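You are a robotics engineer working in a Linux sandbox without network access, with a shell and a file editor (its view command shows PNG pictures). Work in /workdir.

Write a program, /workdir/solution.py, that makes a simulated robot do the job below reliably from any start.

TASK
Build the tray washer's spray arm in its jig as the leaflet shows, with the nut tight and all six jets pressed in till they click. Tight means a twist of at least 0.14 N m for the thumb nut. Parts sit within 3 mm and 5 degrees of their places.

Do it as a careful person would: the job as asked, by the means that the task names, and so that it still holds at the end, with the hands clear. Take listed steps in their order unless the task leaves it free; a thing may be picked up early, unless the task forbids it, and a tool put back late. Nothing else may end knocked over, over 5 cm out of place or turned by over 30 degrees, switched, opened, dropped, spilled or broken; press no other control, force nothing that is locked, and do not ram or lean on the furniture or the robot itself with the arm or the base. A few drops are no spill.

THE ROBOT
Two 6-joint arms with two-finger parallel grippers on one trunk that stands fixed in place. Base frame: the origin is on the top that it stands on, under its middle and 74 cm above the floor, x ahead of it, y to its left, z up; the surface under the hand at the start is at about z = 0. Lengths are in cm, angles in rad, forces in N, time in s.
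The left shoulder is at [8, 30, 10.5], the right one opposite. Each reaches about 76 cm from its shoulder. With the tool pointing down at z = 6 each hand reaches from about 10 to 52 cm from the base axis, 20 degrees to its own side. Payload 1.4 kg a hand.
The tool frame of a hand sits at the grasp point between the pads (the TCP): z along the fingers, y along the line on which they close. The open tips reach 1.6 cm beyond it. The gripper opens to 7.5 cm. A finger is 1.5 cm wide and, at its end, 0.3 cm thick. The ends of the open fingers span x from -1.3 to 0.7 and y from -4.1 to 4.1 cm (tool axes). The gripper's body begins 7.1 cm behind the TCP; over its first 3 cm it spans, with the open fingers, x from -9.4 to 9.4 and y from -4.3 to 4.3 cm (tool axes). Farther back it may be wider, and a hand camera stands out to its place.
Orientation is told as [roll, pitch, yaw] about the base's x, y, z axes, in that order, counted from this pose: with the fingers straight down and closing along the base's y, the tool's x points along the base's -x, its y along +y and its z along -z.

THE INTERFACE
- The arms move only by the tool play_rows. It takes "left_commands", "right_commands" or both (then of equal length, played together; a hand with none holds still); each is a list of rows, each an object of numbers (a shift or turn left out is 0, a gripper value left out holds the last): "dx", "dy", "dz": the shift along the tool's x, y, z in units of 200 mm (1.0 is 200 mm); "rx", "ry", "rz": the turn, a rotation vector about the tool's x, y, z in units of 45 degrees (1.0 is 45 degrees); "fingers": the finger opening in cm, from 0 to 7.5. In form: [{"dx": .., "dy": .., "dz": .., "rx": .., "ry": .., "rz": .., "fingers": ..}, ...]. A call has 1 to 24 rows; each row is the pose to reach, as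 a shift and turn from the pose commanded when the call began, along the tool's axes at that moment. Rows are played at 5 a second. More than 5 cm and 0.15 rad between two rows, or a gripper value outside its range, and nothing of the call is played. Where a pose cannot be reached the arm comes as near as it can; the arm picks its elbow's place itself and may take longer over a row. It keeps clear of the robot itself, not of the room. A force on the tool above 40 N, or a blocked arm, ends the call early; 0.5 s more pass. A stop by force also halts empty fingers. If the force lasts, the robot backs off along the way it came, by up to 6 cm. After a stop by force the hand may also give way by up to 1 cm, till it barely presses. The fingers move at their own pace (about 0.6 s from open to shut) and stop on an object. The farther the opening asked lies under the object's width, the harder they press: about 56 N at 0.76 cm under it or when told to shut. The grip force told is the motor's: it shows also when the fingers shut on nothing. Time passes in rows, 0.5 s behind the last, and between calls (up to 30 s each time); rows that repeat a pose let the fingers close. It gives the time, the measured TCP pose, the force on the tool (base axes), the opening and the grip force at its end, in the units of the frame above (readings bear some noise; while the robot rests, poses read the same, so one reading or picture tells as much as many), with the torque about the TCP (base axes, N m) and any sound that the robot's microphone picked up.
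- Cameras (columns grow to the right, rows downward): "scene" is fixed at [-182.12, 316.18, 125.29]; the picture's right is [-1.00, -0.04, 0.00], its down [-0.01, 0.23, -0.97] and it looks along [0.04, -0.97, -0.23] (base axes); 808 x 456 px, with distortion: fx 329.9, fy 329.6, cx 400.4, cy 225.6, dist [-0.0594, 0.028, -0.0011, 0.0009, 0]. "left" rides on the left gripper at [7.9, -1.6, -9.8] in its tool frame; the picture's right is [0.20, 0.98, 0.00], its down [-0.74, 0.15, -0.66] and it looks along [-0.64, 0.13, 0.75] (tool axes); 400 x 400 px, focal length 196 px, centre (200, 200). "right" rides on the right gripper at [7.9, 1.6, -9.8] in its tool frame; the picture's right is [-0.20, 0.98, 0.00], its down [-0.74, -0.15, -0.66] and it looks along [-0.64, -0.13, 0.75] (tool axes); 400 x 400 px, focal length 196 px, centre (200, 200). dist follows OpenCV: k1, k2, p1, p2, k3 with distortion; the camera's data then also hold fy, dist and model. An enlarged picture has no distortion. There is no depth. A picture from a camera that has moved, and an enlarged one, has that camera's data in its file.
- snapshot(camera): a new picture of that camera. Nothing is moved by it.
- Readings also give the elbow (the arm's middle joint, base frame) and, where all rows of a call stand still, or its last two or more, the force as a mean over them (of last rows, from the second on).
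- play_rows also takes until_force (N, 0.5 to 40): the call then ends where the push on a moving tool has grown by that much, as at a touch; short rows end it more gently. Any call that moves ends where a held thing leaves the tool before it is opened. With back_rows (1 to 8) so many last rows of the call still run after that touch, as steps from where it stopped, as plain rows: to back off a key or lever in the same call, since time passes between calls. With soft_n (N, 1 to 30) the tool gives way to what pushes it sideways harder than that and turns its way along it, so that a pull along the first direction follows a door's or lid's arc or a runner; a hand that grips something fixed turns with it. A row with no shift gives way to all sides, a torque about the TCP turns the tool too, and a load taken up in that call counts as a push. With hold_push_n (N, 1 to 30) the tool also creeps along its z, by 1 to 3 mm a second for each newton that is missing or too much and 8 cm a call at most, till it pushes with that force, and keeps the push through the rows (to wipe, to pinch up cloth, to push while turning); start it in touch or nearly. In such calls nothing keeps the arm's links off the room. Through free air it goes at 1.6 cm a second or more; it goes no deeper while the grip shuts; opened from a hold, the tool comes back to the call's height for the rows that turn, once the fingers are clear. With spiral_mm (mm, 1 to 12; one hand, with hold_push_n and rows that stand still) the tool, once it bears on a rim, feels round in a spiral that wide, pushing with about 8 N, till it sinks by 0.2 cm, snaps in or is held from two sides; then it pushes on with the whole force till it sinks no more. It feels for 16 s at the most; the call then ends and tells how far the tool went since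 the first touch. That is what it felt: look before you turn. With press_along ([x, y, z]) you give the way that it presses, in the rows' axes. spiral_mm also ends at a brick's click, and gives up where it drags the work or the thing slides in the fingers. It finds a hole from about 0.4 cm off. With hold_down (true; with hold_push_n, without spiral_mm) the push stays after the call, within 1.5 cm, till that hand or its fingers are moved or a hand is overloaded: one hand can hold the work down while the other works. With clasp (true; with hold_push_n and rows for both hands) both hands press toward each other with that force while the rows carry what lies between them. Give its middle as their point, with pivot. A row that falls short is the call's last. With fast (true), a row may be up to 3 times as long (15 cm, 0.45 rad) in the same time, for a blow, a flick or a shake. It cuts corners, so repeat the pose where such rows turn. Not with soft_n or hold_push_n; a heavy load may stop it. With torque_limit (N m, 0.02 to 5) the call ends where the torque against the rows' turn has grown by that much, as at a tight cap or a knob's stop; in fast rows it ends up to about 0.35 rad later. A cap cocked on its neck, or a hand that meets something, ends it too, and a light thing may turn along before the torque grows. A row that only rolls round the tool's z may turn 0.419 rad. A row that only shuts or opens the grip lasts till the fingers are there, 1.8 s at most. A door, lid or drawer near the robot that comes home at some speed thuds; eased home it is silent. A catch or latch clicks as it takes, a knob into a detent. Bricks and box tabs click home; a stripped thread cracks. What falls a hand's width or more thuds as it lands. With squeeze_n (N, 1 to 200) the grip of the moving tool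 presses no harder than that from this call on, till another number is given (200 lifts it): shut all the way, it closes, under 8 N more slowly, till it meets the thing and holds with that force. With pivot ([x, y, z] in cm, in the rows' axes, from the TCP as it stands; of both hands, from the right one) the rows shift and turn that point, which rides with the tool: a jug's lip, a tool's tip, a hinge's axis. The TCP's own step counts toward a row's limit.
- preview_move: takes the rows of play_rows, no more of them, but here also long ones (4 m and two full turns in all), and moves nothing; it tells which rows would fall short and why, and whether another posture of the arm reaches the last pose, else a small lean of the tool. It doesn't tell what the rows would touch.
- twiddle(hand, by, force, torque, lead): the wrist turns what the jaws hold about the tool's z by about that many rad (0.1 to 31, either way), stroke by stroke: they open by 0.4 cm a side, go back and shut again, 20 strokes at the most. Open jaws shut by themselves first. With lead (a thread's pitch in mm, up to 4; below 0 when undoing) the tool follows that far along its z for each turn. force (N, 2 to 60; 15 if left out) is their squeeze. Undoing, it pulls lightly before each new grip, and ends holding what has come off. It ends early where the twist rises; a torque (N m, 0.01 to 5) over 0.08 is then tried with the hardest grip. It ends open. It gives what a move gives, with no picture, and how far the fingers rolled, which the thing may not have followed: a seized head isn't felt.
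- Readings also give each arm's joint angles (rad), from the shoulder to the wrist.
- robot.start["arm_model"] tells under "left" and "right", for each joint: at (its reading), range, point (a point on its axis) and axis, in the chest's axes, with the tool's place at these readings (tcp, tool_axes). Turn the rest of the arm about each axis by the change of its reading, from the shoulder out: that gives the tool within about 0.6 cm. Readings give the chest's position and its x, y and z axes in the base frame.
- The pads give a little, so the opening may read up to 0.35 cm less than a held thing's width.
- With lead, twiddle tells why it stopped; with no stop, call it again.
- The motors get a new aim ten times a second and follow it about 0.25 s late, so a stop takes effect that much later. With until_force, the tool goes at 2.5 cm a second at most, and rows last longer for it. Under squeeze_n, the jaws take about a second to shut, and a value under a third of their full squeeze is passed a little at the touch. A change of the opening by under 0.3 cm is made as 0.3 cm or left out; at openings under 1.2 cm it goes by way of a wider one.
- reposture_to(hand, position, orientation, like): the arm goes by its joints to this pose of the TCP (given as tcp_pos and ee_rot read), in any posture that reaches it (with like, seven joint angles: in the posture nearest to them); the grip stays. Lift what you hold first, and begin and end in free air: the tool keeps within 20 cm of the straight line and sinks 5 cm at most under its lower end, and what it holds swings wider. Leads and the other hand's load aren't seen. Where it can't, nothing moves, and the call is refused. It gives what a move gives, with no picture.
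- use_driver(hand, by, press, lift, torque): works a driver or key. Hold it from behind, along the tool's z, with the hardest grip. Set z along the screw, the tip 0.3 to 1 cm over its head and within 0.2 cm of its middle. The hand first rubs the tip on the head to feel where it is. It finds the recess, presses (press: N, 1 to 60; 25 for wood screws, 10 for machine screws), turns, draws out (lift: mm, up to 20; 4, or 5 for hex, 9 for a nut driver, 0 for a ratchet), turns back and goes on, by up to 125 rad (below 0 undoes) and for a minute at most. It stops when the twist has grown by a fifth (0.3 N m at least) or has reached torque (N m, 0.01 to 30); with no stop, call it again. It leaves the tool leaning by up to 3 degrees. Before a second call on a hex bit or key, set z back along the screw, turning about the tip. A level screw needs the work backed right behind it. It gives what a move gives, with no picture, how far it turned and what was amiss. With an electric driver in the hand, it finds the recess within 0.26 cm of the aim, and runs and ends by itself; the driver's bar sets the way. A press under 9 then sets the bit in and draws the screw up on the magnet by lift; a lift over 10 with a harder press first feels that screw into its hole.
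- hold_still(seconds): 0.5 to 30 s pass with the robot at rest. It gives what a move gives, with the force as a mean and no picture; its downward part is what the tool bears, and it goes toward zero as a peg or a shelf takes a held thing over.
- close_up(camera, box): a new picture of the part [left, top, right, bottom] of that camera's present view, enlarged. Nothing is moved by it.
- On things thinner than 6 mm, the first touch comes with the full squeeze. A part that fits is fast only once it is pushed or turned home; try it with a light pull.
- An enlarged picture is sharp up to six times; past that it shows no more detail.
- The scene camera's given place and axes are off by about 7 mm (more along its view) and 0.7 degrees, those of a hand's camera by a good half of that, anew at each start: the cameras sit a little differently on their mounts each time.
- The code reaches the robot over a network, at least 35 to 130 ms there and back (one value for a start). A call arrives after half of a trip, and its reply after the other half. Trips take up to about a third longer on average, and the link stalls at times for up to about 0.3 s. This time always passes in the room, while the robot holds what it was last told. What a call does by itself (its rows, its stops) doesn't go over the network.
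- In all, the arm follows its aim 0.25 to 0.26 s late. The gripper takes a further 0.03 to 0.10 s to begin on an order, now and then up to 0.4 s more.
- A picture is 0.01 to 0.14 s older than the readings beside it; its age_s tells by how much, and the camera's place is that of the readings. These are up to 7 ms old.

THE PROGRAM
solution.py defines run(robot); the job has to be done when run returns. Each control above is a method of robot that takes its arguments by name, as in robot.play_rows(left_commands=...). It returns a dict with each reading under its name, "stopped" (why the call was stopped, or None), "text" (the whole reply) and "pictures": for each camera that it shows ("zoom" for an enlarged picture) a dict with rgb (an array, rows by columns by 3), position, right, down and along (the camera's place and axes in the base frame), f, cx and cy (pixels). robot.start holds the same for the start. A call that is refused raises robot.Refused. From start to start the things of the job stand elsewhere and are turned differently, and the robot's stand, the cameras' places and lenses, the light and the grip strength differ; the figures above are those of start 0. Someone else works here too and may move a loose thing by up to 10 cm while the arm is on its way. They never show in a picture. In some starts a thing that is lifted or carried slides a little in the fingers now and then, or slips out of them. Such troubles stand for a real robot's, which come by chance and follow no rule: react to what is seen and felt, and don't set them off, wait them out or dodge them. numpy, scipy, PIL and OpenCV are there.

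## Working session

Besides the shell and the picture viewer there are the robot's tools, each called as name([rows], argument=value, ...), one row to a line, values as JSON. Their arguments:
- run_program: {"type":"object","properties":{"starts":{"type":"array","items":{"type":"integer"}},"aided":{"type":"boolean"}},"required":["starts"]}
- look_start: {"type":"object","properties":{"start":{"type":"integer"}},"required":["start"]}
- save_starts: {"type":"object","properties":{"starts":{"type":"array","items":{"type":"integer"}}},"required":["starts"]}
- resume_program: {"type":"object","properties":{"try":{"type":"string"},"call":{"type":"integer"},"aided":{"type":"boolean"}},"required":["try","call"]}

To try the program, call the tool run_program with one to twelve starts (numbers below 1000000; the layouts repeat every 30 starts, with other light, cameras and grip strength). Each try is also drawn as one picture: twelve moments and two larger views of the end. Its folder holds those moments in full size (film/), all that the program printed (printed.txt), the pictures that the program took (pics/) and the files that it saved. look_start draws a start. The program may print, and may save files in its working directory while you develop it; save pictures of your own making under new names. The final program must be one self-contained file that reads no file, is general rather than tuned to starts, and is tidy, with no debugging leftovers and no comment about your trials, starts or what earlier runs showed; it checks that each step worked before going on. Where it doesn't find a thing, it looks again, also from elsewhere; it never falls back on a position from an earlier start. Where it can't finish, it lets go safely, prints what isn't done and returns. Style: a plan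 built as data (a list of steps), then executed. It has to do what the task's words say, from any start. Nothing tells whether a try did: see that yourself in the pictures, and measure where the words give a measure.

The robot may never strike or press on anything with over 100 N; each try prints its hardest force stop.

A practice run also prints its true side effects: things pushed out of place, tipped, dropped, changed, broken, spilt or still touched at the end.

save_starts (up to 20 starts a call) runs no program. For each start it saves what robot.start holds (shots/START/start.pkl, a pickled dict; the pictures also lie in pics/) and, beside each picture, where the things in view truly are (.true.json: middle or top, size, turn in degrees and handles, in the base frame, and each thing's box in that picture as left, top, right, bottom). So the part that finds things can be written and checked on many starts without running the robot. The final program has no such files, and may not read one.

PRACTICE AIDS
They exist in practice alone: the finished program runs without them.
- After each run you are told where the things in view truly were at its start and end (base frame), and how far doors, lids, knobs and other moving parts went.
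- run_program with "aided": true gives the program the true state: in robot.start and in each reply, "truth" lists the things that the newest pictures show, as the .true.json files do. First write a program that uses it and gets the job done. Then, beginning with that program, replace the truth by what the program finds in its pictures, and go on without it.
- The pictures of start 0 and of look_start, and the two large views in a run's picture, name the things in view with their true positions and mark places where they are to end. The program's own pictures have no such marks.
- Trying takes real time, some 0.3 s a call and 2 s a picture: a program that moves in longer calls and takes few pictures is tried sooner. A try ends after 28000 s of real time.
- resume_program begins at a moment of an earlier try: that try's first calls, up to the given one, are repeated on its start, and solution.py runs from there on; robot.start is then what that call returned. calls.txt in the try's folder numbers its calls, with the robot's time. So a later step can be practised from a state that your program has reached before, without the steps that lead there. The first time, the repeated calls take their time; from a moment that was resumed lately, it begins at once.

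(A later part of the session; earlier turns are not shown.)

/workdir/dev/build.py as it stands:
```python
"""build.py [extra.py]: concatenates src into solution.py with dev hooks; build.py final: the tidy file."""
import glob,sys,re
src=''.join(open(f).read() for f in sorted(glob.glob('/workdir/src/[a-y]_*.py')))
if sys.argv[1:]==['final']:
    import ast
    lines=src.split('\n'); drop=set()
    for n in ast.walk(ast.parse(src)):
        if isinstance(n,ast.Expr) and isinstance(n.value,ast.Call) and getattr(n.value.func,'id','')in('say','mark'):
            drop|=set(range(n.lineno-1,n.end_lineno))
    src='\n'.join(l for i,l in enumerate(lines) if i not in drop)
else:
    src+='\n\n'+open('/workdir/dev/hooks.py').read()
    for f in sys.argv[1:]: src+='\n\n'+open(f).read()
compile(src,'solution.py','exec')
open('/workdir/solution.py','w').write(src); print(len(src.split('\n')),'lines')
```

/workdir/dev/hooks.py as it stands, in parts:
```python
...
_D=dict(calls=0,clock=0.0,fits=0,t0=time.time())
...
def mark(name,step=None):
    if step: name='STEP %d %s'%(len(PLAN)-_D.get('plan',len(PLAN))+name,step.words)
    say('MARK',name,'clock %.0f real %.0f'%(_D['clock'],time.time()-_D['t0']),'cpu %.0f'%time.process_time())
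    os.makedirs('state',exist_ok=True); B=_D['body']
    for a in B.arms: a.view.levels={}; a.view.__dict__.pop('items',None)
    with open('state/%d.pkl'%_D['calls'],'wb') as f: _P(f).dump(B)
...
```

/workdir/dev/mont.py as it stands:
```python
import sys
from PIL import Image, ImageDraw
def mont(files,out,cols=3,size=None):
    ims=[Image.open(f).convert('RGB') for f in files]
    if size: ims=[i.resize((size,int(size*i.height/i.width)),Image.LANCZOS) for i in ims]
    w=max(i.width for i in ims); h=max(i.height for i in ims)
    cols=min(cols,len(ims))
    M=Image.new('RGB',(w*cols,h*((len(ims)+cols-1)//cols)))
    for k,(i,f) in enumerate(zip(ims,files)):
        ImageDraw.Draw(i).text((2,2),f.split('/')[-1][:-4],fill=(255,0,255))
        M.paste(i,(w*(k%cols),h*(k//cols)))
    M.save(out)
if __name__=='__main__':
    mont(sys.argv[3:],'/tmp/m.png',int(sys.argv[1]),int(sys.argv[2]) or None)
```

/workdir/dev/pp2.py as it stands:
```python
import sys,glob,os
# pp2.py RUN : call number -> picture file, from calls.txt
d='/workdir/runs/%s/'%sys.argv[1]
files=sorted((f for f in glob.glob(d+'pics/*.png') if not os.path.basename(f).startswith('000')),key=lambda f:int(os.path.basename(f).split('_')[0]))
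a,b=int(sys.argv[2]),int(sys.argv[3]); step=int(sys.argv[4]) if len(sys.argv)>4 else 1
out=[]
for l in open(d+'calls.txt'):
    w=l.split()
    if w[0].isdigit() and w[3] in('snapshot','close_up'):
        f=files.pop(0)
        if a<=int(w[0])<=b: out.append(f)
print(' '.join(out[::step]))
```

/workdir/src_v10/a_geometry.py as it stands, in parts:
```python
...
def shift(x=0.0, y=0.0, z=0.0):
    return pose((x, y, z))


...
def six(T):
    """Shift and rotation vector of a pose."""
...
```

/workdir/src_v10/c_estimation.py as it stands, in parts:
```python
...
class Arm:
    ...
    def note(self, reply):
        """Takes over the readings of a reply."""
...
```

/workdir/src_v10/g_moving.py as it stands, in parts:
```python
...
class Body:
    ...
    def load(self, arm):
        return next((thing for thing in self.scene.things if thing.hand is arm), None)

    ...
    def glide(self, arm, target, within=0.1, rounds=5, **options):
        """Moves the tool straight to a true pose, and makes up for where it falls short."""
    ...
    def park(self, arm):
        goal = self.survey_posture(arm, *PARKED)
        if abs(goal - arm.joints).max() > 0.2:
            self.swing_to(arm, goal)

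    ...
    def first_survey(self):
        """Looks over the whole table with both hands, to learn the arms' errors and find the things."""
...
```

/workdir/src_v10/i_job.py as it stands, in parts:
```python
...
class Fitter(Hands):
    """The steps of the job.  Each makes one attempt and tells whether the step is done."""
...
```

View /tmp/m.png

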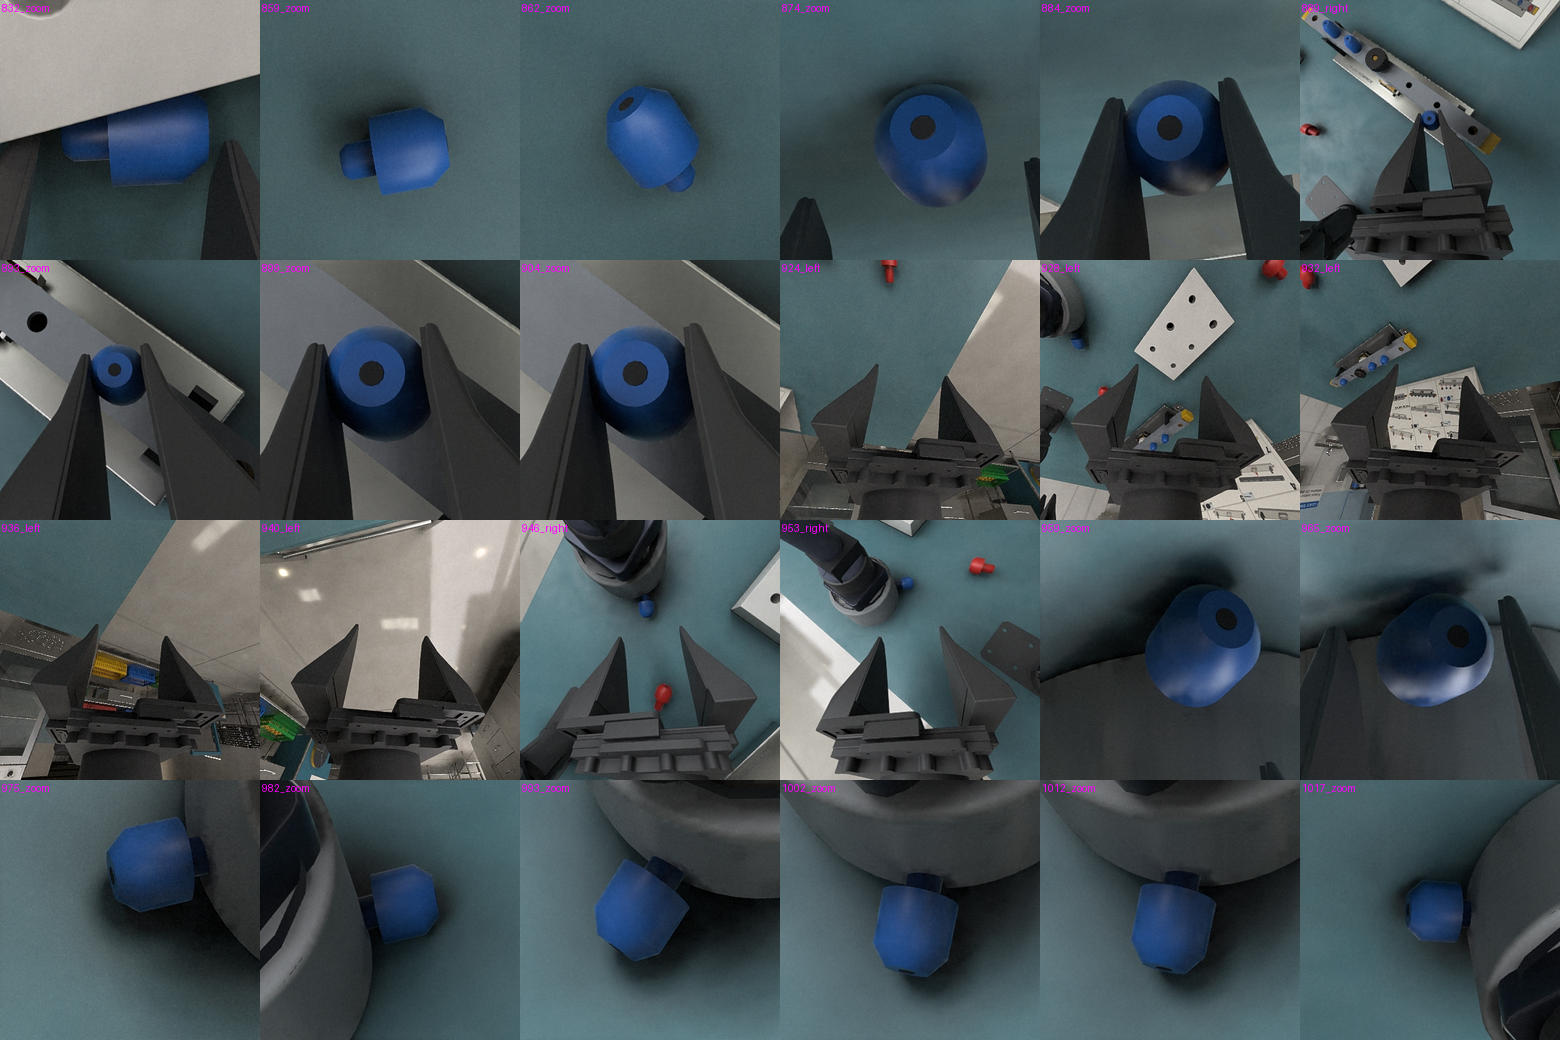

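```bash
cd /workdir && ls shots | tr '\n' ' '; echo; head -c 1500 runs/035_start4/truth.txt; echo; python - <<'E'
import ast
seen={}
for l in open('/workdir/runs/035_start4/truth.txt'):
    c,_,r=l.partition(' ')
    if int(c)>75: break
    for t in ast.literal_eval(r):
        seen[(t[0],tuple(round(x) for x in t[1]))]=c
for k in sorted(seen): print(k)
E
python dev/mont.py 6 260 $(ls runs/054_start124/pics/*.png | awk -F/ '{split($4,a,"_"); if (a[1]+0>0 && a[1]+0<80) print}' | head -30 | tr '\n' ' '); grep -n "pole" src/*.py | cut -c1-200
```

```text
0 1 10 11 12 13 14 2 3 4 5 6 7 8 9 
1 [['brass axle', [41.1, -35.1, 3.4], -12.0, 0, [0.0, 6.8]], ['bearing ring', [23.3, -58.9, 0.6], -128.0, 0, [0.0, 1.2]], ['spray tube', [18.9, -50.1, 1.3], -1.0, 0, [0.0, 2.6]], ['end stopper', [42.7, 7.6, 1.0], -24.0, 0, [0.0, 1.9]], ['end stopper', [42.3, -20.7, 1.0], 114.0, 0, [0.0, 1.9]], ['blue jet', [15.2, -4.3, 1.0], 46.0, 90, [0.0, 1.9]], ['blue jet', [26.5, -7.2, 1.0], 27.0, 90, [0.0, 1.9]], ['blue jet', [38.6, -7.9, 1.0], 11.0, 90, [0.0, 1.9]], ['blue jet', [26.0, 9.9, 1.0], 76.0, 90, [0.0, 1.9]], ['red jet', [14.5, -12.5, 1.1], -74.0, 90, [0.0, 2.2]], ['red jet', [23.9, 25.1, 1.1], 15.0, 90, [0.0, 2.2]], ['leaflet', [61.1, -15.7, 13.3], -95.0, 0, [0.0, 26.5]], ['jet holder', [19.7, 9.6, 1.2], -90.0, 0, [0.0, 2.4]]]
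2 [['brass axle', [41.1, -35.1, 3.4], -12.0, 0, [0.0, 6.8]], ['bearing ring', [23.3, -58.9, 0.6], -128.0, 0, [0.0, 1.2]], ['spray tube', [18.9, -50.1, 1.3], -1.0, 0, [0.0, 2.6]], ['end stopper', [42.7, 7.6, 1.0], -24.0, 0, [0.0, 1.9]], ['end stopper', [42.3, -20.7, 1.0], 114.0, 0, [0.0, 1.9]], ['blue jet', [15.2, -4.3, 1.0], 46.0, 90, [0.0, 1.9]], ['blue jet', [26.5, -7.2, 1.0], 27.0, 90, [0.0, 1.9]], ['blue jet', [38.6, -7.9, 1.0], 11.0, 90, [0.0, 1.9]], ['blue jet', [26.0, 9.9, 1.0], 76.0, 90, [0.0, 1.9]], ['red jet', [14.5, -12.5, 1.1], -74.0, 90, [0.0, 2.2]], ['red jet', [23.9, 25.1, 1.1], 15.0, 90, [0.0, 2.2]], ['leaflet', [61.1, -15.7, 13.3], -95.0, 0, [0.0, 26.5]], ['jet holder', [19.7, 9.6, 1.2], -90.0, 0, [0.0, 2.4]]]
3 [['brass axle', [41.1, -
('bearing ring', (23, -59, 1))
('blue jet', (15, -4, 1))
('blue jet', (26, -7, 1))
('blue jet', (26, 10, 1))
('blue jet', (39, -8, 1))
('brass axle', (41, -35, 3))
('brass axle', (41, -35, 6))
('brass axle', (41, -35, 7))
('end stopper', (42, -21, 1))
('end stopper', (43, 8, 1))
('jet holder', (20, 10, 1))
('leaflet', (61, -16, 13))
('red jet', (14, -12, 1))
('red jet', (24, 25, 1))
('spray tube', (19, -50, 1))
('thumb nut', (37, -62, 1))
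src/b_models.py:106:    "pole": Shape([lathe((5.8, 0), (5.8, 4.5), corners=16), lathe((4.5, 4.5), (4.5, 45), corners=8)],
src/e_finding.py:108:BERTH = {"leaflet": 0.5, "pole": 0.3}       # extra room to keep from things
src/e_finding.py:138:        self.things = [Thing(self.belief, "pole", np.eye(4), 1e-3)]
src/e_finding.py:399:        for thing in self.every("pole", "foot", "leaflet"):
```

View /tmp/m.png

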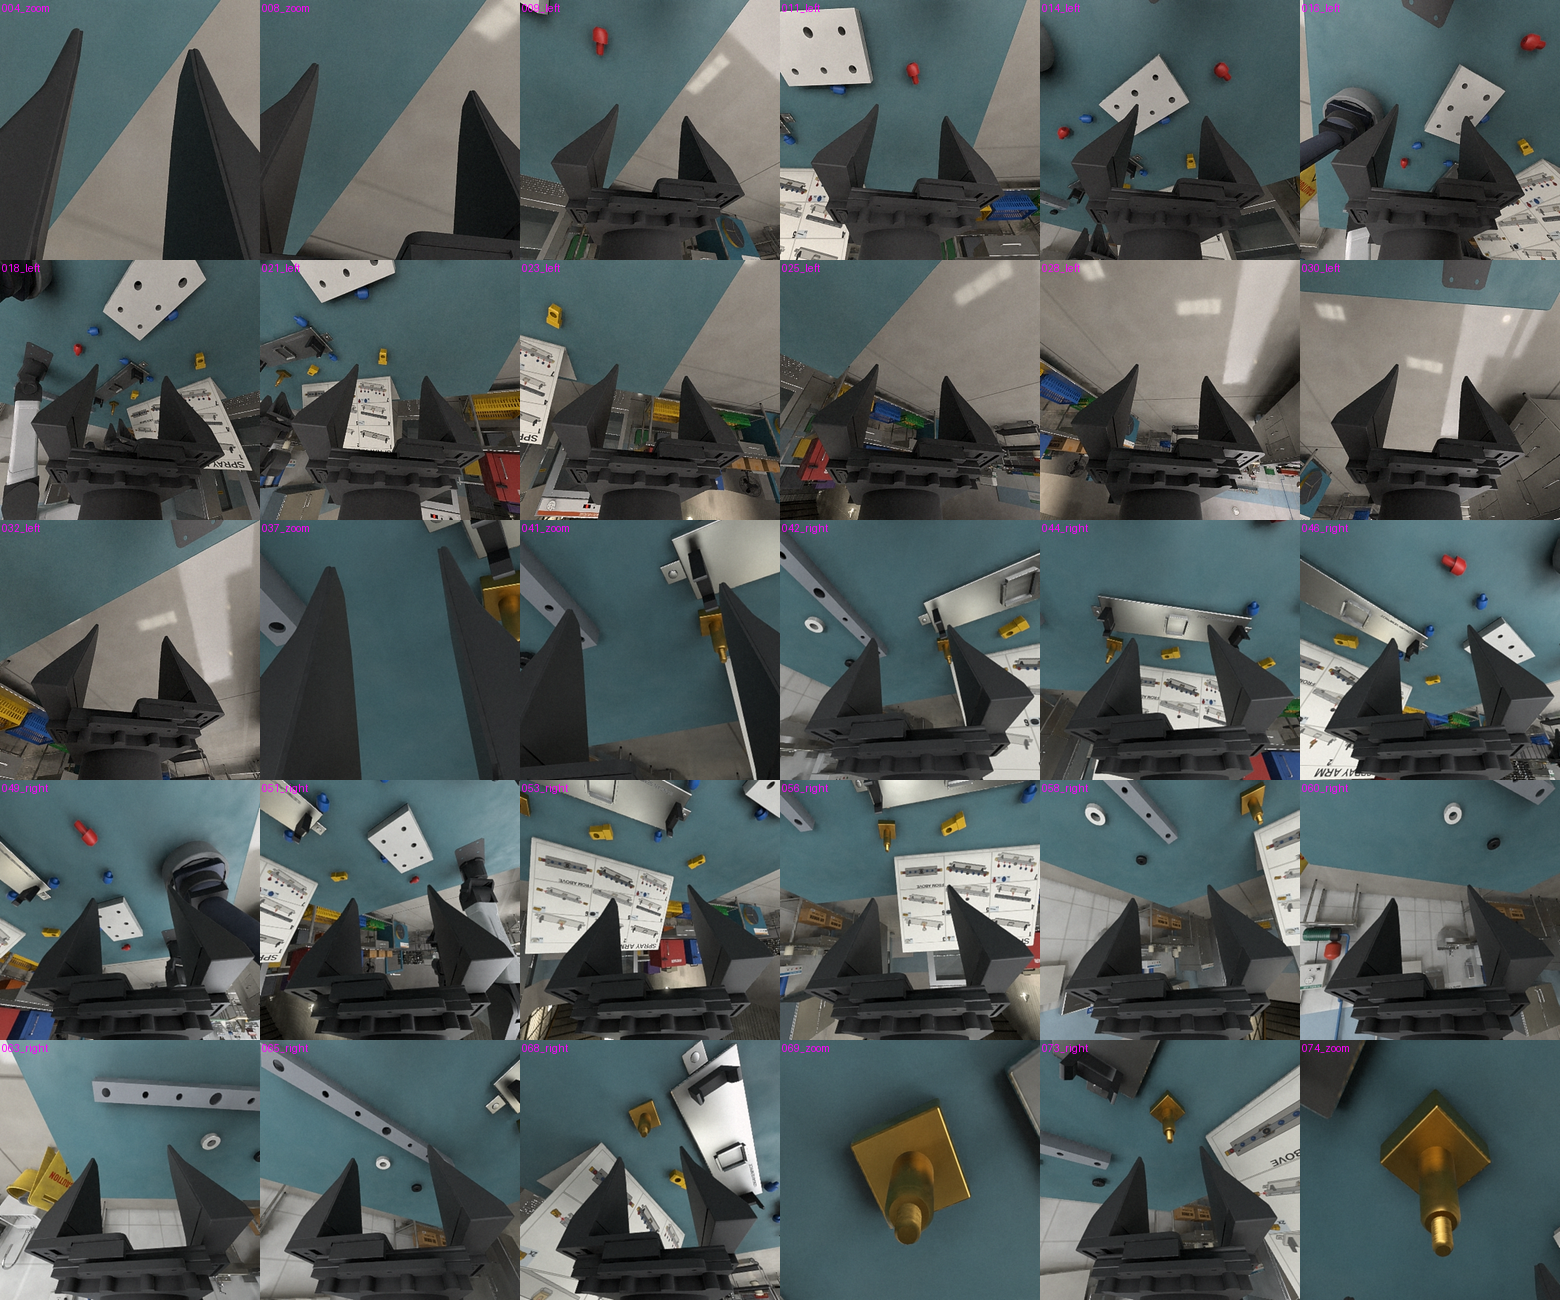

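```bash
cd /workdir && python dev/mont.py 8 200 $(ls runs/054_start124/pics/*.png | awk -F/ '{split($4,a,"_"); if (a[1]+0>560 && a[1]+0<925 && $4 !~ /zoom/) print}' | tr '\n' ' ')
```

```text
(no output)
```

View /tmp/m.png

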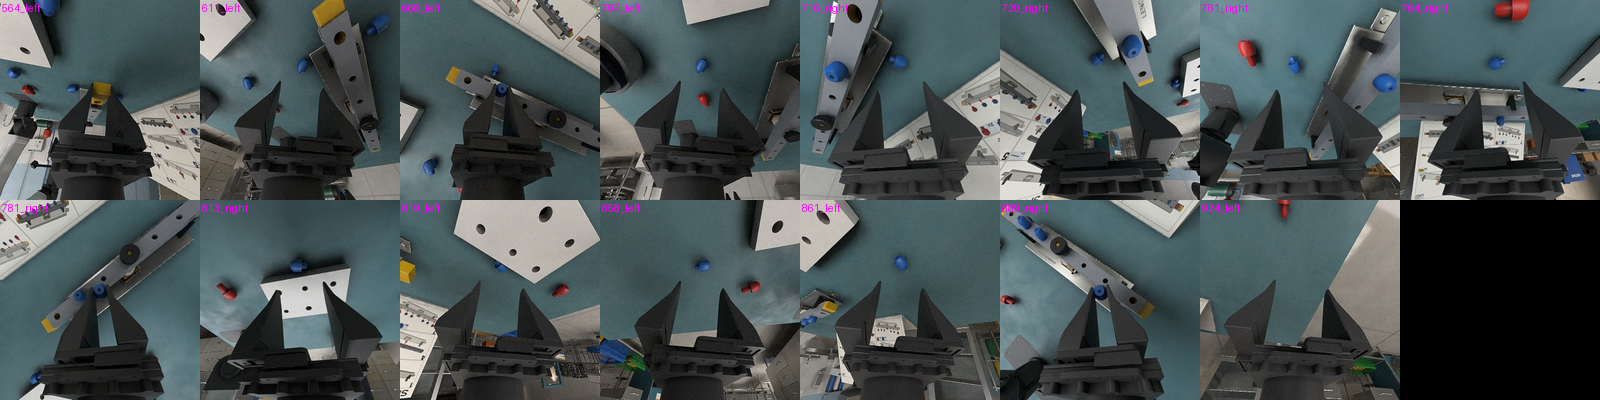

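```bash
cd /workdir && python dev/mont.py 5 310 $(ls runs/054_start124/pics/*.png | awk -F/ '{split($4,a,"_"); if (a[1]+0>=695 && a[1]+0<=722) print}' | head -15 | tr '\n' ' ') $(ls runs/054_start124/pics/*.png | awk -F/ '{split($4,a,"_"); if (a[1]+0>=955 && a[1]+0<=976) print}' | head -10 | tr '\n' ' '); ls runs/054_start124/pics | grep -v json | awk '{split($1,a,"_"); if (a[1]+0>=690) print}' | sort -n | tr '\n' ' '
```

```text
704_zoom.png 707_left.png 708_zoom.png 710_zoom.png 716_right.png 717_zoom.png 720_right.png 721_zoom.png 724_zoom.png 729_zoom.png 734_zoom.png 761_right.png 762_zoom.png 764_right.png 765_zoom.png 767_zoom.png 769_zoom.png 772_zoom.png 777_zoom.png 780_zoom.png 781_right.png 782_zoom.png 785_zoom.png 789_zoom.png 791_zoom.png 794_zoom.png 810_zoom.png 813_right.png 814_zoom.png 819_left.png 820_zoom.png 823_zoom.png 826_zoom.png 832_zoom.png 858_left.png 859_zoom.png 861_left.png 862_zoom.png 868_zoom.png 874_zoom.png 879_zoom.png 884_zoom.png 888_zoom.png 889_right.png 890_zoom.png 893_zoom.png 896_zoom.png 899_zoom.png 902_zoom.png 904_zoom.png 920_zoom.png 924_left.png 926_left.png 928_left.png 930_left.png 932_left.png 934_left.png 936_left.png 938_left.png 940_left.png 942_left.png 946_right.png 947_zoom.png 953_right.png 954_zoom.png 959_zoom.png 963_zoom.png 965_zoom.png 974_left.png 975_zoom.png 981_right.png 982_zoom.png 992_right.png 993_zoom.png 1001_right.png 1002_zoom.png 1011_right.png 1012_zoom.png 1016_right.png 1017_zoom.png 
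```

View /tmp/m.png

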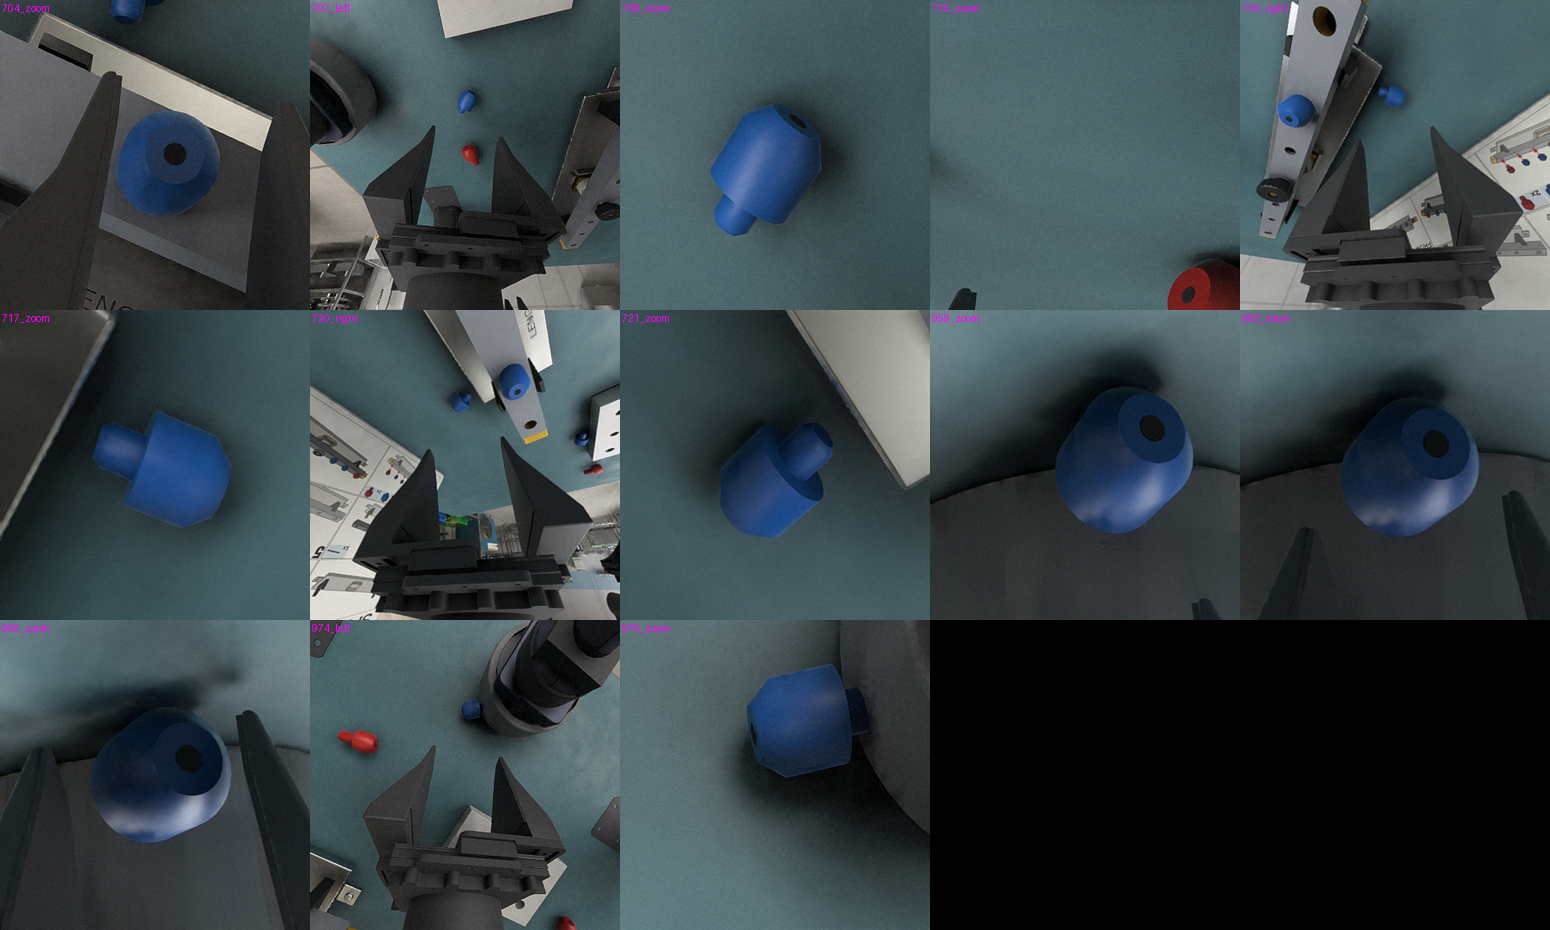

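```bash
cd /workdir && sed -n 100,260p src/e_finding.py; sed -n 392,410p src/e_finding.py; tail -8 runs/054_start124/calls.txt; python dev/pp2.py 054_start124 880 905; sed -n 876,906p runs/054_start124/calls.txt | tr '\n' ';'
```

```text
PATTERNS = {"jig": framed(30, 8), "tube": framed(36, 2.6), "holder": framed(15.2, 10),
            "leaflet": [(-9, -4, -21, 21, 1), (-12, -10, -21, 21, -0.5),
                        (-11, -7, 22, 24, -0.25), (-11, -7, -24, -22, -0.25)]}


TABLE_TINT = (-0.29, 0.03)                  # log red and log blue to green, where grey has none
FAINT = {("nut", 2): 1.16}                  # the collar of an upturned nut stands out little
BERTH = {"leaflet": 0.5, "pole": 0.3}       # extra room to keep from things
APART = 17                                  # the robot keeps a wrist so far from the other arm's axis

# Spreads along and about x, y and z: of a first sighting, and of what may happen to a thing unseen.
ROUGHLY = np.array([0.7, 0.7, 0.4, 0.06, 0.06, 0.3])
NUDGED = np.array([0.4, 0.4, 0.1, 0.02, 0.02, 0.1])
PROPPED = np.array([0.3, 0.3, 0.5, 0.03, 0.03, 0.02])
SLID = np.array([0.3, 0.03, 0.3, 0.01, 0.2, 0.02])
SEATED = np.array([0.05, 0.05, 0.02, 0.002, 0.002, 0.003])


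def room_among(things, points, spare):
    """For each row of points, the least room that they leave to some things, less their spare."""
    room = np.full(len(points), 5.0)
    for thing in things:
        corners, grown = thing.corners, 3 + spare[:, None]
        near = ((points > corners.min(0) - grown) & (points < corners.max(0) + grown)).all(-1)
        which, point = np.nonzero(near)
        if len(which):
            distance = thing.shape.distance(carry(inv(thing.pose), points[which, point]))
            np.minimum.at(room, which, distance - spare[point] - BERTH.get(thing.kind, 0))
    return room


class Scene:
    """All that is known of the arms and the things."""

    def __init__(self, start):
        self.belief = Belief()
        self.arms = [Arm(self.belief, start, name) for name in ("left", "right")]
        self.things = [Thing(self.belief, "pole", np.eye(4), 1e-3)]
        feet = [shift(*arm.foot[:2, 3]) for arm in self.arms]
        self.things += [Thing(self.belief, "foot", foot, 1e-3) for foot in feet]
        self.guards = [Thing(Belief(), "guard", foot, 0.0) for foot in feet]
        self.table, self.fallen = None, set()       # fallen: the kinds that may lie in any way
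        for arm in self.arms:
            data = start["pictures"][arm.name]
            arm.cast[1:] = Picture(arm, data).finger_tones()[1:]
            arm.cast[1:] += np.clip(Picture(arm, data).table_tones()[1:] - TABLE_TINT, -0.05, 0.05)
            arm.view = Picture(arm, data)
            self.measure_fingers(arm.view)

    def every(self, *kinds):
        return [thing for thing in self.things if thing.kind in kinds]

    def one(self, kind):
        return next(iter(self.every(kind)), None)

    def floor(self, spot):
        """The height of the top that a thing at this spot lies on."""
        tops = [(self.one("jig"), 0.6, PLATE), (self.one("holder"), 1.2, 2.4)]
        return max([top for thing, height, top in tops if thing and thing.shape.distance(
            carry(inv(thing.pose), [[spot[0], spot[1], height]]))[0] < 0], default=0.0)

    def fitted(self, *kinds):
        return [thing for kind in kinds for thing in self.every(kind) if thing.seat]

    def settle(self):
        """Takes the fitted parts to lie anywhere within the play of their seats."""
        for thing in self.fitted("axle", "ring", "tube", "nut", *JETS):
            self.belief.recast(thing, lambda: thing.seat.pose(thing.angle), thing.seat.things)
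            thing.stir(SEATED * (1 if thing.kind in ("axle", "tube") else 0.6))

    def blockers(self, picture, shape, T, but=()):
        """The shapes, with their poses in the camera's frame, that may hide one at this pose."""
        back, middle, found = inv(picture.camera), carry(T, shape.middle), picture.gripper()
        for other in self.things:
            place = back @ other.pose
            centre = carry(place, other.shape.middle)
            nearest = middle * np.clip(centre @ middle / (middle @ middle), 0, 1)
            if other not in but and norm(centre - nearest) < other.shape.radius + shape.radius:
                found.append((other.shape, place))
        return found

    def relation(self, picture, thing):
        """The pose of a thing in the camera's frame as a function, and what it depends on."""
        arm = picture.arm
        if thing.hand is arm:
            return lambda: inv(arm.mount.value) @ thing.value, [arm.mount, thing]
        return lambda: inv(picture.camera) @ thing.pose, arm.estimates + [thing]

    def fit(self, picture, thing):
        picture.arm.wander(picture.joints)
        relation, estimates = self.relation(picture, thing)
        T = relation()
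        doubt = 2 * self.belief.doubt(relation, estimates) + np.diag(np.repeat([0.04, 0.004], 3) ** 2)
        return (Fit.best if picture.enlarged else Fit)(
            picture, thing.shape, COLOURS.get(thing.kind), T, doubt,
            self.blockers(picture, thing.shape, T, [thing]))

    def accept(self, picture, thing, fit):
        relation, estimates = self.relation(picture, thing)
        residuals = fit.residuals()
        self.belief.absorb(lambda: residuals(relation()), estimates)

    def measure(self, picture, thing, least=0.5, slack=None):
        """Improves the estimates by a picture of a thing; tells whether it was there.  If it is not
        quite where it should be, slack() allows for what may have moved, for a second try."""
        def credit(fit):
            return fit.quality - 0.005 * max(fit.strain - 10, 0)

        fit = self.fit(picture, thing)
        strained = credit(fit) <= least or fit.strain > 14
        if slack and (strained or fit.quality < 0.92 and picture.enlarged):
            kept = self.belief.covariance.copy()
            slack()
            second = self.fit(picture, thing)
            if (credit(second) > max(least, credit(fit) + (-0.02 if strained else 0.07))
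                    and second.evidence > 0.93 * fit.evidence):
                fit = second
            else:
                self.belief.covariance = kept
        if credit(fit) > least:
            self.accept(picture, thing, fit)
        return credit(fit) > least

    def measure_fingers(self, picture):
        mount = picture.arm.mount
        fit = Fit(picture, gripper_shape(picture.gap), None, inv(mount.value),
                  self.belief.doubt(lambda: inv(mount.value), [mount]), [])
        if fit.quality > 0.5:
            residuals = fit.residuals()
            self.belief.absorb(lambda: residuals(inv(mount.value)), [mount])
        return fit.quality > 0.5

    def best_views(self, pictures, shape, place):
        """The pictures that show a good part of a thing, the best first."""
        ranked = []
        for picture in pictures:
            T = inv(picture.camera) @ place
            points = carry(T, shape.points[::1 + len(shape.points) // 80])
            seen = picture.inside(picture.project(points)) & (points[:, 2] > 3)
            for other, where in self.blockers(picture, shape, T):
                if other is not shape:
                    seen &= ~other.hides(carry(inv(where), points), inv(where)[:3, 3], 0)
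            if seen.mean() > 0.3:
                ranked.append((seen.mean() ** 2 * picture.f / norm(points.mean(0)), picture))
        return [picture for _, picture in sorted(ranked, key=lambda entry: -entry[0])]

    def find_large(self, pictures):
        """Finds those of the large things that are not known yet."""
        top = TopView(pictures)
        taken = top.mean([2 * p.shows("grey") - 1 for p in pictures]).astype(np.float32) / 2
        if self.table is None:
            bare = (cv2.blur(taken, (9, 9)) < -0.35).astype(np.uint8)
            _, labels, sizes, _ = cv2.connectedComponentsWithStats(bare)
            large = (sizes[labels, cv2.CC_STAT_AREA] > 2500) & (bare > 0)
            self.table = top.within(GRID[large], 2.5)
        for kind, pattern in PATTERNS.items():
            if self.one(kind):
                continue
            for thing in self.things:
                taken[top.within(thing.corners, 0.5)] = -0.1
        tube.shape = ROLLED_TUBE if tube.rest else SHAPES["tube"]
        return float(found)

    def find_small(self, pictures, colours):
        """Adds the small things of these colours that show and are not known yet."""
        top = TopView(pictures)
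        allowed = self.table.copy()
        for thing in self.every("pole", "foot", "leaflet"):
            allowed &= ~top.within(thing.corners, 0.5)
        for colour in colours:
            left, kinds = allowed.copy(), [k for k in COLOURS if COLOURS[k] == colour]
            for _ in range(12):
                missing = [k for k in kinds if len(self.every(k)) < COUNTS[k]]
                if not missing:
                    break
                votes = top.mean([self.unexplained(p, colour) for p in pictures]).astype(np.float32)
                if colour in ("white", "black"):
                    votes = cv2.blur(votes, (6, 6)) - 1.5 * cv2.blur(votes, (21, 21))
                else:
944 1276.4 s snapshot
945 1276.5 s close_up
946 1283.8 s play_rows
947 1288.0 s play_rows
948 1289.0 s play_rows
949 1289.1 s snapshot
950 1289.3 s close_up
951 1299.2 s play_rows
/workdir/runs/054_start124/pics/940_left.png /workdir/runs/054_start124/pics/942_left.png /workdir/runs/054_start124/pics/946_right.png /workdir/runs/054_start124/pics/947_zoom.png /workdir/runs/054_start124/pics/953_right.png /workdir/runs/054_start124/pics/954_zoom.png /workdir/runs/054_start124/pics/959_zoom.png /workdir/runs/054_start124/pics/963_zoom.png /workdir/runs/054_start124/pics/965_zoom.png
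876 1115.9 s play_rows;877 1116.0 s snapshot;878 1118.0 s play_rows;879 1118.0 s snapshot;880 1119.7 s play_rows;881 1119.7 s snapshot;882 1121.8 s play_rows;883 1121.8 s snapshot;884 1124.2 s play_rows;885 1128.4 s play_rows;886 1129.4 s play_rows;887 1129.5 s snapshot;888 1129.6 s close_up;889 1136.7 s play_rows;890 1141.9 s play_rows;891 1147.1 s play_rows;892 1149.5 s play_rows;893 1150.5 s play_rows;894 1150.6 s snapshot;895 1150.7 s close_up;896 1157.6 s play_rows;897 1161.0 s play_rows;898 1162.0 s play_rows;899 1162.0 s close_up;900 1163.2 s play_rows;901 1164.7 s play_rows;902 1165.7 s play_rows;903 1165.8 s close_up;904 1167.2 s play_rows;905 1167.3 s close_up;906 1168.5 s play_rows;
```

save_starts(starts=[124])

```text
shots/124: start.pkl, pics/000_scene.true.json, pics/000_right.true.json, pics/000_left.true.json
```

```bash
cd /workdir && cat > /tmp/x.py <<'E'
def run(robot):
    print(robot.start['text'])
    now = robot.start
    class R:
        def __getattr__(s, k): return getattr(robot, k)
    r = R(); r.start = pickle.load(open('/workdir/shots/124/start.pkl', 'rb'))
    B = Fitter(r)
    for arm in B.arms: arm.note(now); arm.aim = arm.joints
    _D['calls'] = 906
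    arm = B.arms[1]
    print(six(arm.pose))
    B.glide(arm, shift(5, -4, 8) @ arm.pose, 0.5, rounds=1)
    B.park(arm)
    B.first_survey()
    for t in B.scene.things: print(t.kind, t.middle)
    mark('surveyed')
    print(_D['calls'])
E
python dev/build.py /tmp/x.py
```

```text
2640 lines
```

resume_program(try="054_start124", call=906, aided=true)

```text
start 124: the program ran to its end; ended at 1230 s after 59 calls; force stops 0; side effects: none; picture: runs/056_start124/film.png
truly, at the start (base frame, cm): brass axle middle [41.1, -35.1, 3.4], turned -12.0 degrees; spray tube middle [18.9, -50.1, 1.3], turned -1.0 degrees; end stopper middle [42.7, 7.6, 1.0], turned -24.0 degrees; end stopper middle [42.3, -20.7, 1.0], turned 114.0 degrees; leaflet middle [61.1, -15.7, 13.3], turned -95.0 degrees; jet holder middle [19.7, 9.6, 1.2], turned -90.0 degrees
truly, at the end (base frame, cm): spray tube middle [32.5, -21.0, 5.1], turned 90.0 degrees; end stopper middle [32.5, -38.2, 5.1], turned -90.0 degrees; blue jet middle [32.5, -31.5, 6.9], turned -108.0 degrees; jet holder middle [19.7, 9.6, 1.2], turned -90.0 degrees
clock: 1168.5
left_tcp_pos: [19.06, 44.9, 14.94]
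left_ee_rot: [0.002, 0.012, 0.84]
left_force: [1.5, 0.3, 0.2]
left_ft_torque: [0.01, 0.0, -0.01]
left_finger_gap: 7.47
left_finger_force: 0.0
left_joint angles: [-0.848, -0.099, 0.0, 1.826, 1.428, 1.573, -0.007]
left_elbow: [5.59, 29.51, 36.81]
right_tcp_pos: [8.27, -6.77, 2.54]
right_ee_rot: [0.21, -0.792, 2.635]
right_force: [1.0, -0.4, 1.2]
right_ft_torque: [0.04, -0.01, 0.04]
right_finger_gap: 2.88
right_finger_force: 0.1
right_joint angles: [1.096, 0.11, 0.0, 2.22, 1.075, 0.791, -1.735]
right_elbow: [8.21, -25.71, 36.7]
right joints allow a turn about the tool's z of: [4.014, -0.175]
chest position: [-0.01, 0.02, 10.5]
chest axes: [[1.0, 0.0, 0.0], [0.0, 1.0, 0.0], [0.0, 0.0, 1.0]]
[ 8.33 -6.8   2.54 -2.82  0.6   1.24]
pole [ 0.   0.  22.5]
foot [ 7.11 30.35  7.5 ]
foot [  3.92 -29.29   7.5 ]
jig [ 33.92 -22.63   2.66]
tube [ 54.79 -13.73   1.3 ]
holder [18.06  9.43  0.73]
leaflet [ 63.73 -16.17  13.78]
nut [ 6.26 -4.11  1.52]
blue jet [ 5.92 -6.61  0.95]
blue jet [37.28 -9.68  2.48]
blue jet [ 37.8  -14.67   1.28]
red jet [22.21 25.35  1.1 ]
red jet [ 15.76 -14.4    1.1 ]
965
```

```bash
cd /workdir && sed -n 896,916p runs/054_start124/calls.txt | tr '\n' ';'; echo; for f in 947_zoom 954_zoom 959_zoom 963_zoom 965_zoom; do python -c "
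import json;d=json.load(open('runs/054_start124/pics/$f.json'));print('$f',{k:d[k] for k in d if k in('position','along','f')})"; done; head -3 runs/056_start124/truth.txt | cut -c1-700; python dev/mont.py 3 520 runs/054_start124/pics/{946_right,953_right,965_zoom,981_right,992_right,1016_right}.png
```

```text
896 1157.6 s play_rows;897 1161.0 s play_rows;898 1162.0 s play_rows;899 1162.0 s close_up;900 1163.2 s play_rows;901 1164.7 s play_rows;902 1165.7 s play_rows;903 1165.8 s close_up;904 1167.2 s play_rows;905 1167.3 s close_up;906 1168.5 s play_rows;907 1170.7 s play_rows;908 1171.4 s play_rows;909 1172.8 s play_rows;910 1178.0 s play_rows;911 1180.4 s play_rows;912 1185.2 s play_rows;913 1186.2 s play_rows;914 1186.3 s snapshot;915 1186.4 s close_up;916 1192.6 s play_rows;
947_zoom {'position': [12.45, -5.45, 18.74], 'along': [-0.1605, -0.2316, -0.9594], 'f': 1006.5}
954_zoom {'position': [-0.95, -16.95, 22.41], 'along': [0.1124, 0.204, -0.9725], 'f': 1090.4}
959_zoom {'position': [19.68, -11.98, 7.39], 'along': [-0.8823, 0.464, -0.0789], 'f': 1090.4}
963_zoom {'position': [19.35, -12.52, 5.51], 'along': [-0.8826, 0.464, -0.0763], 'f': 1090.4}
965_zoom {'position': [19.39, -12.45, 3.97], 'along': [-0.8819, 0.4654, -0.0757], 'f': 1090.4}
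907 [['brass axle', [32.5, -21.0, 4.6], 0.0, 0, [1.2, 8.0]], ['spray tube', [32.5, -21.0, 5.1], 90.0, 0, [3.8, 6.4]], ['end stopper', [32.5, -3.8, 5.1], 90.0, 0, [4.1, 6.1]], ['end stopper', [32.5, -38.2, 5.1], -90.0, 0, [4.1, 6.1]], ['jet holder', [19.7, 9.6, 1.2], -90.0, 0, [0.0, 2.4]]]
908 [['brass axle', [32.5, -21.0, 4.6], 0.0, 0, [1.2, 8.0]], ['spray tube', [32.5, -21.0, 5.1], 90.0, 0, [3.8, 6.4]], ['end stopper', [32.5, -3.8, 5.1], 90.0, 0, [4.1, 6.1]], ['end stopper', [32.5, -38.2, 5.1], -90.0, 0, [4.1, 6.1]], ['jet holder', [19.7, 9.6, 1.2], -90.0, 0, [0.0, 2.4]], ['leaflet', [61.1, -15.7, 13.3], -95.0, 0, [0.0, 26.5]]]
909 [['brass axle', [32.5, -21.0, 4.6], 0.0, 0, [1.2, 8.0]], ['spray tube', [32.5, -21.0, 5.1], 90.0, 0, [3.8, 6.4]], ['end stopper', [32.5, -3.8, 5.1], 90.0, 0, [4.1, 6.1]], ['end stopper', [32.5, -38.2, 5.1], -90.0, 0, [4.1, 6.1]], ['jet holder', [19.7, 9.6, 1.2], -90.0, 0, [0.0, 2.4]]]
```

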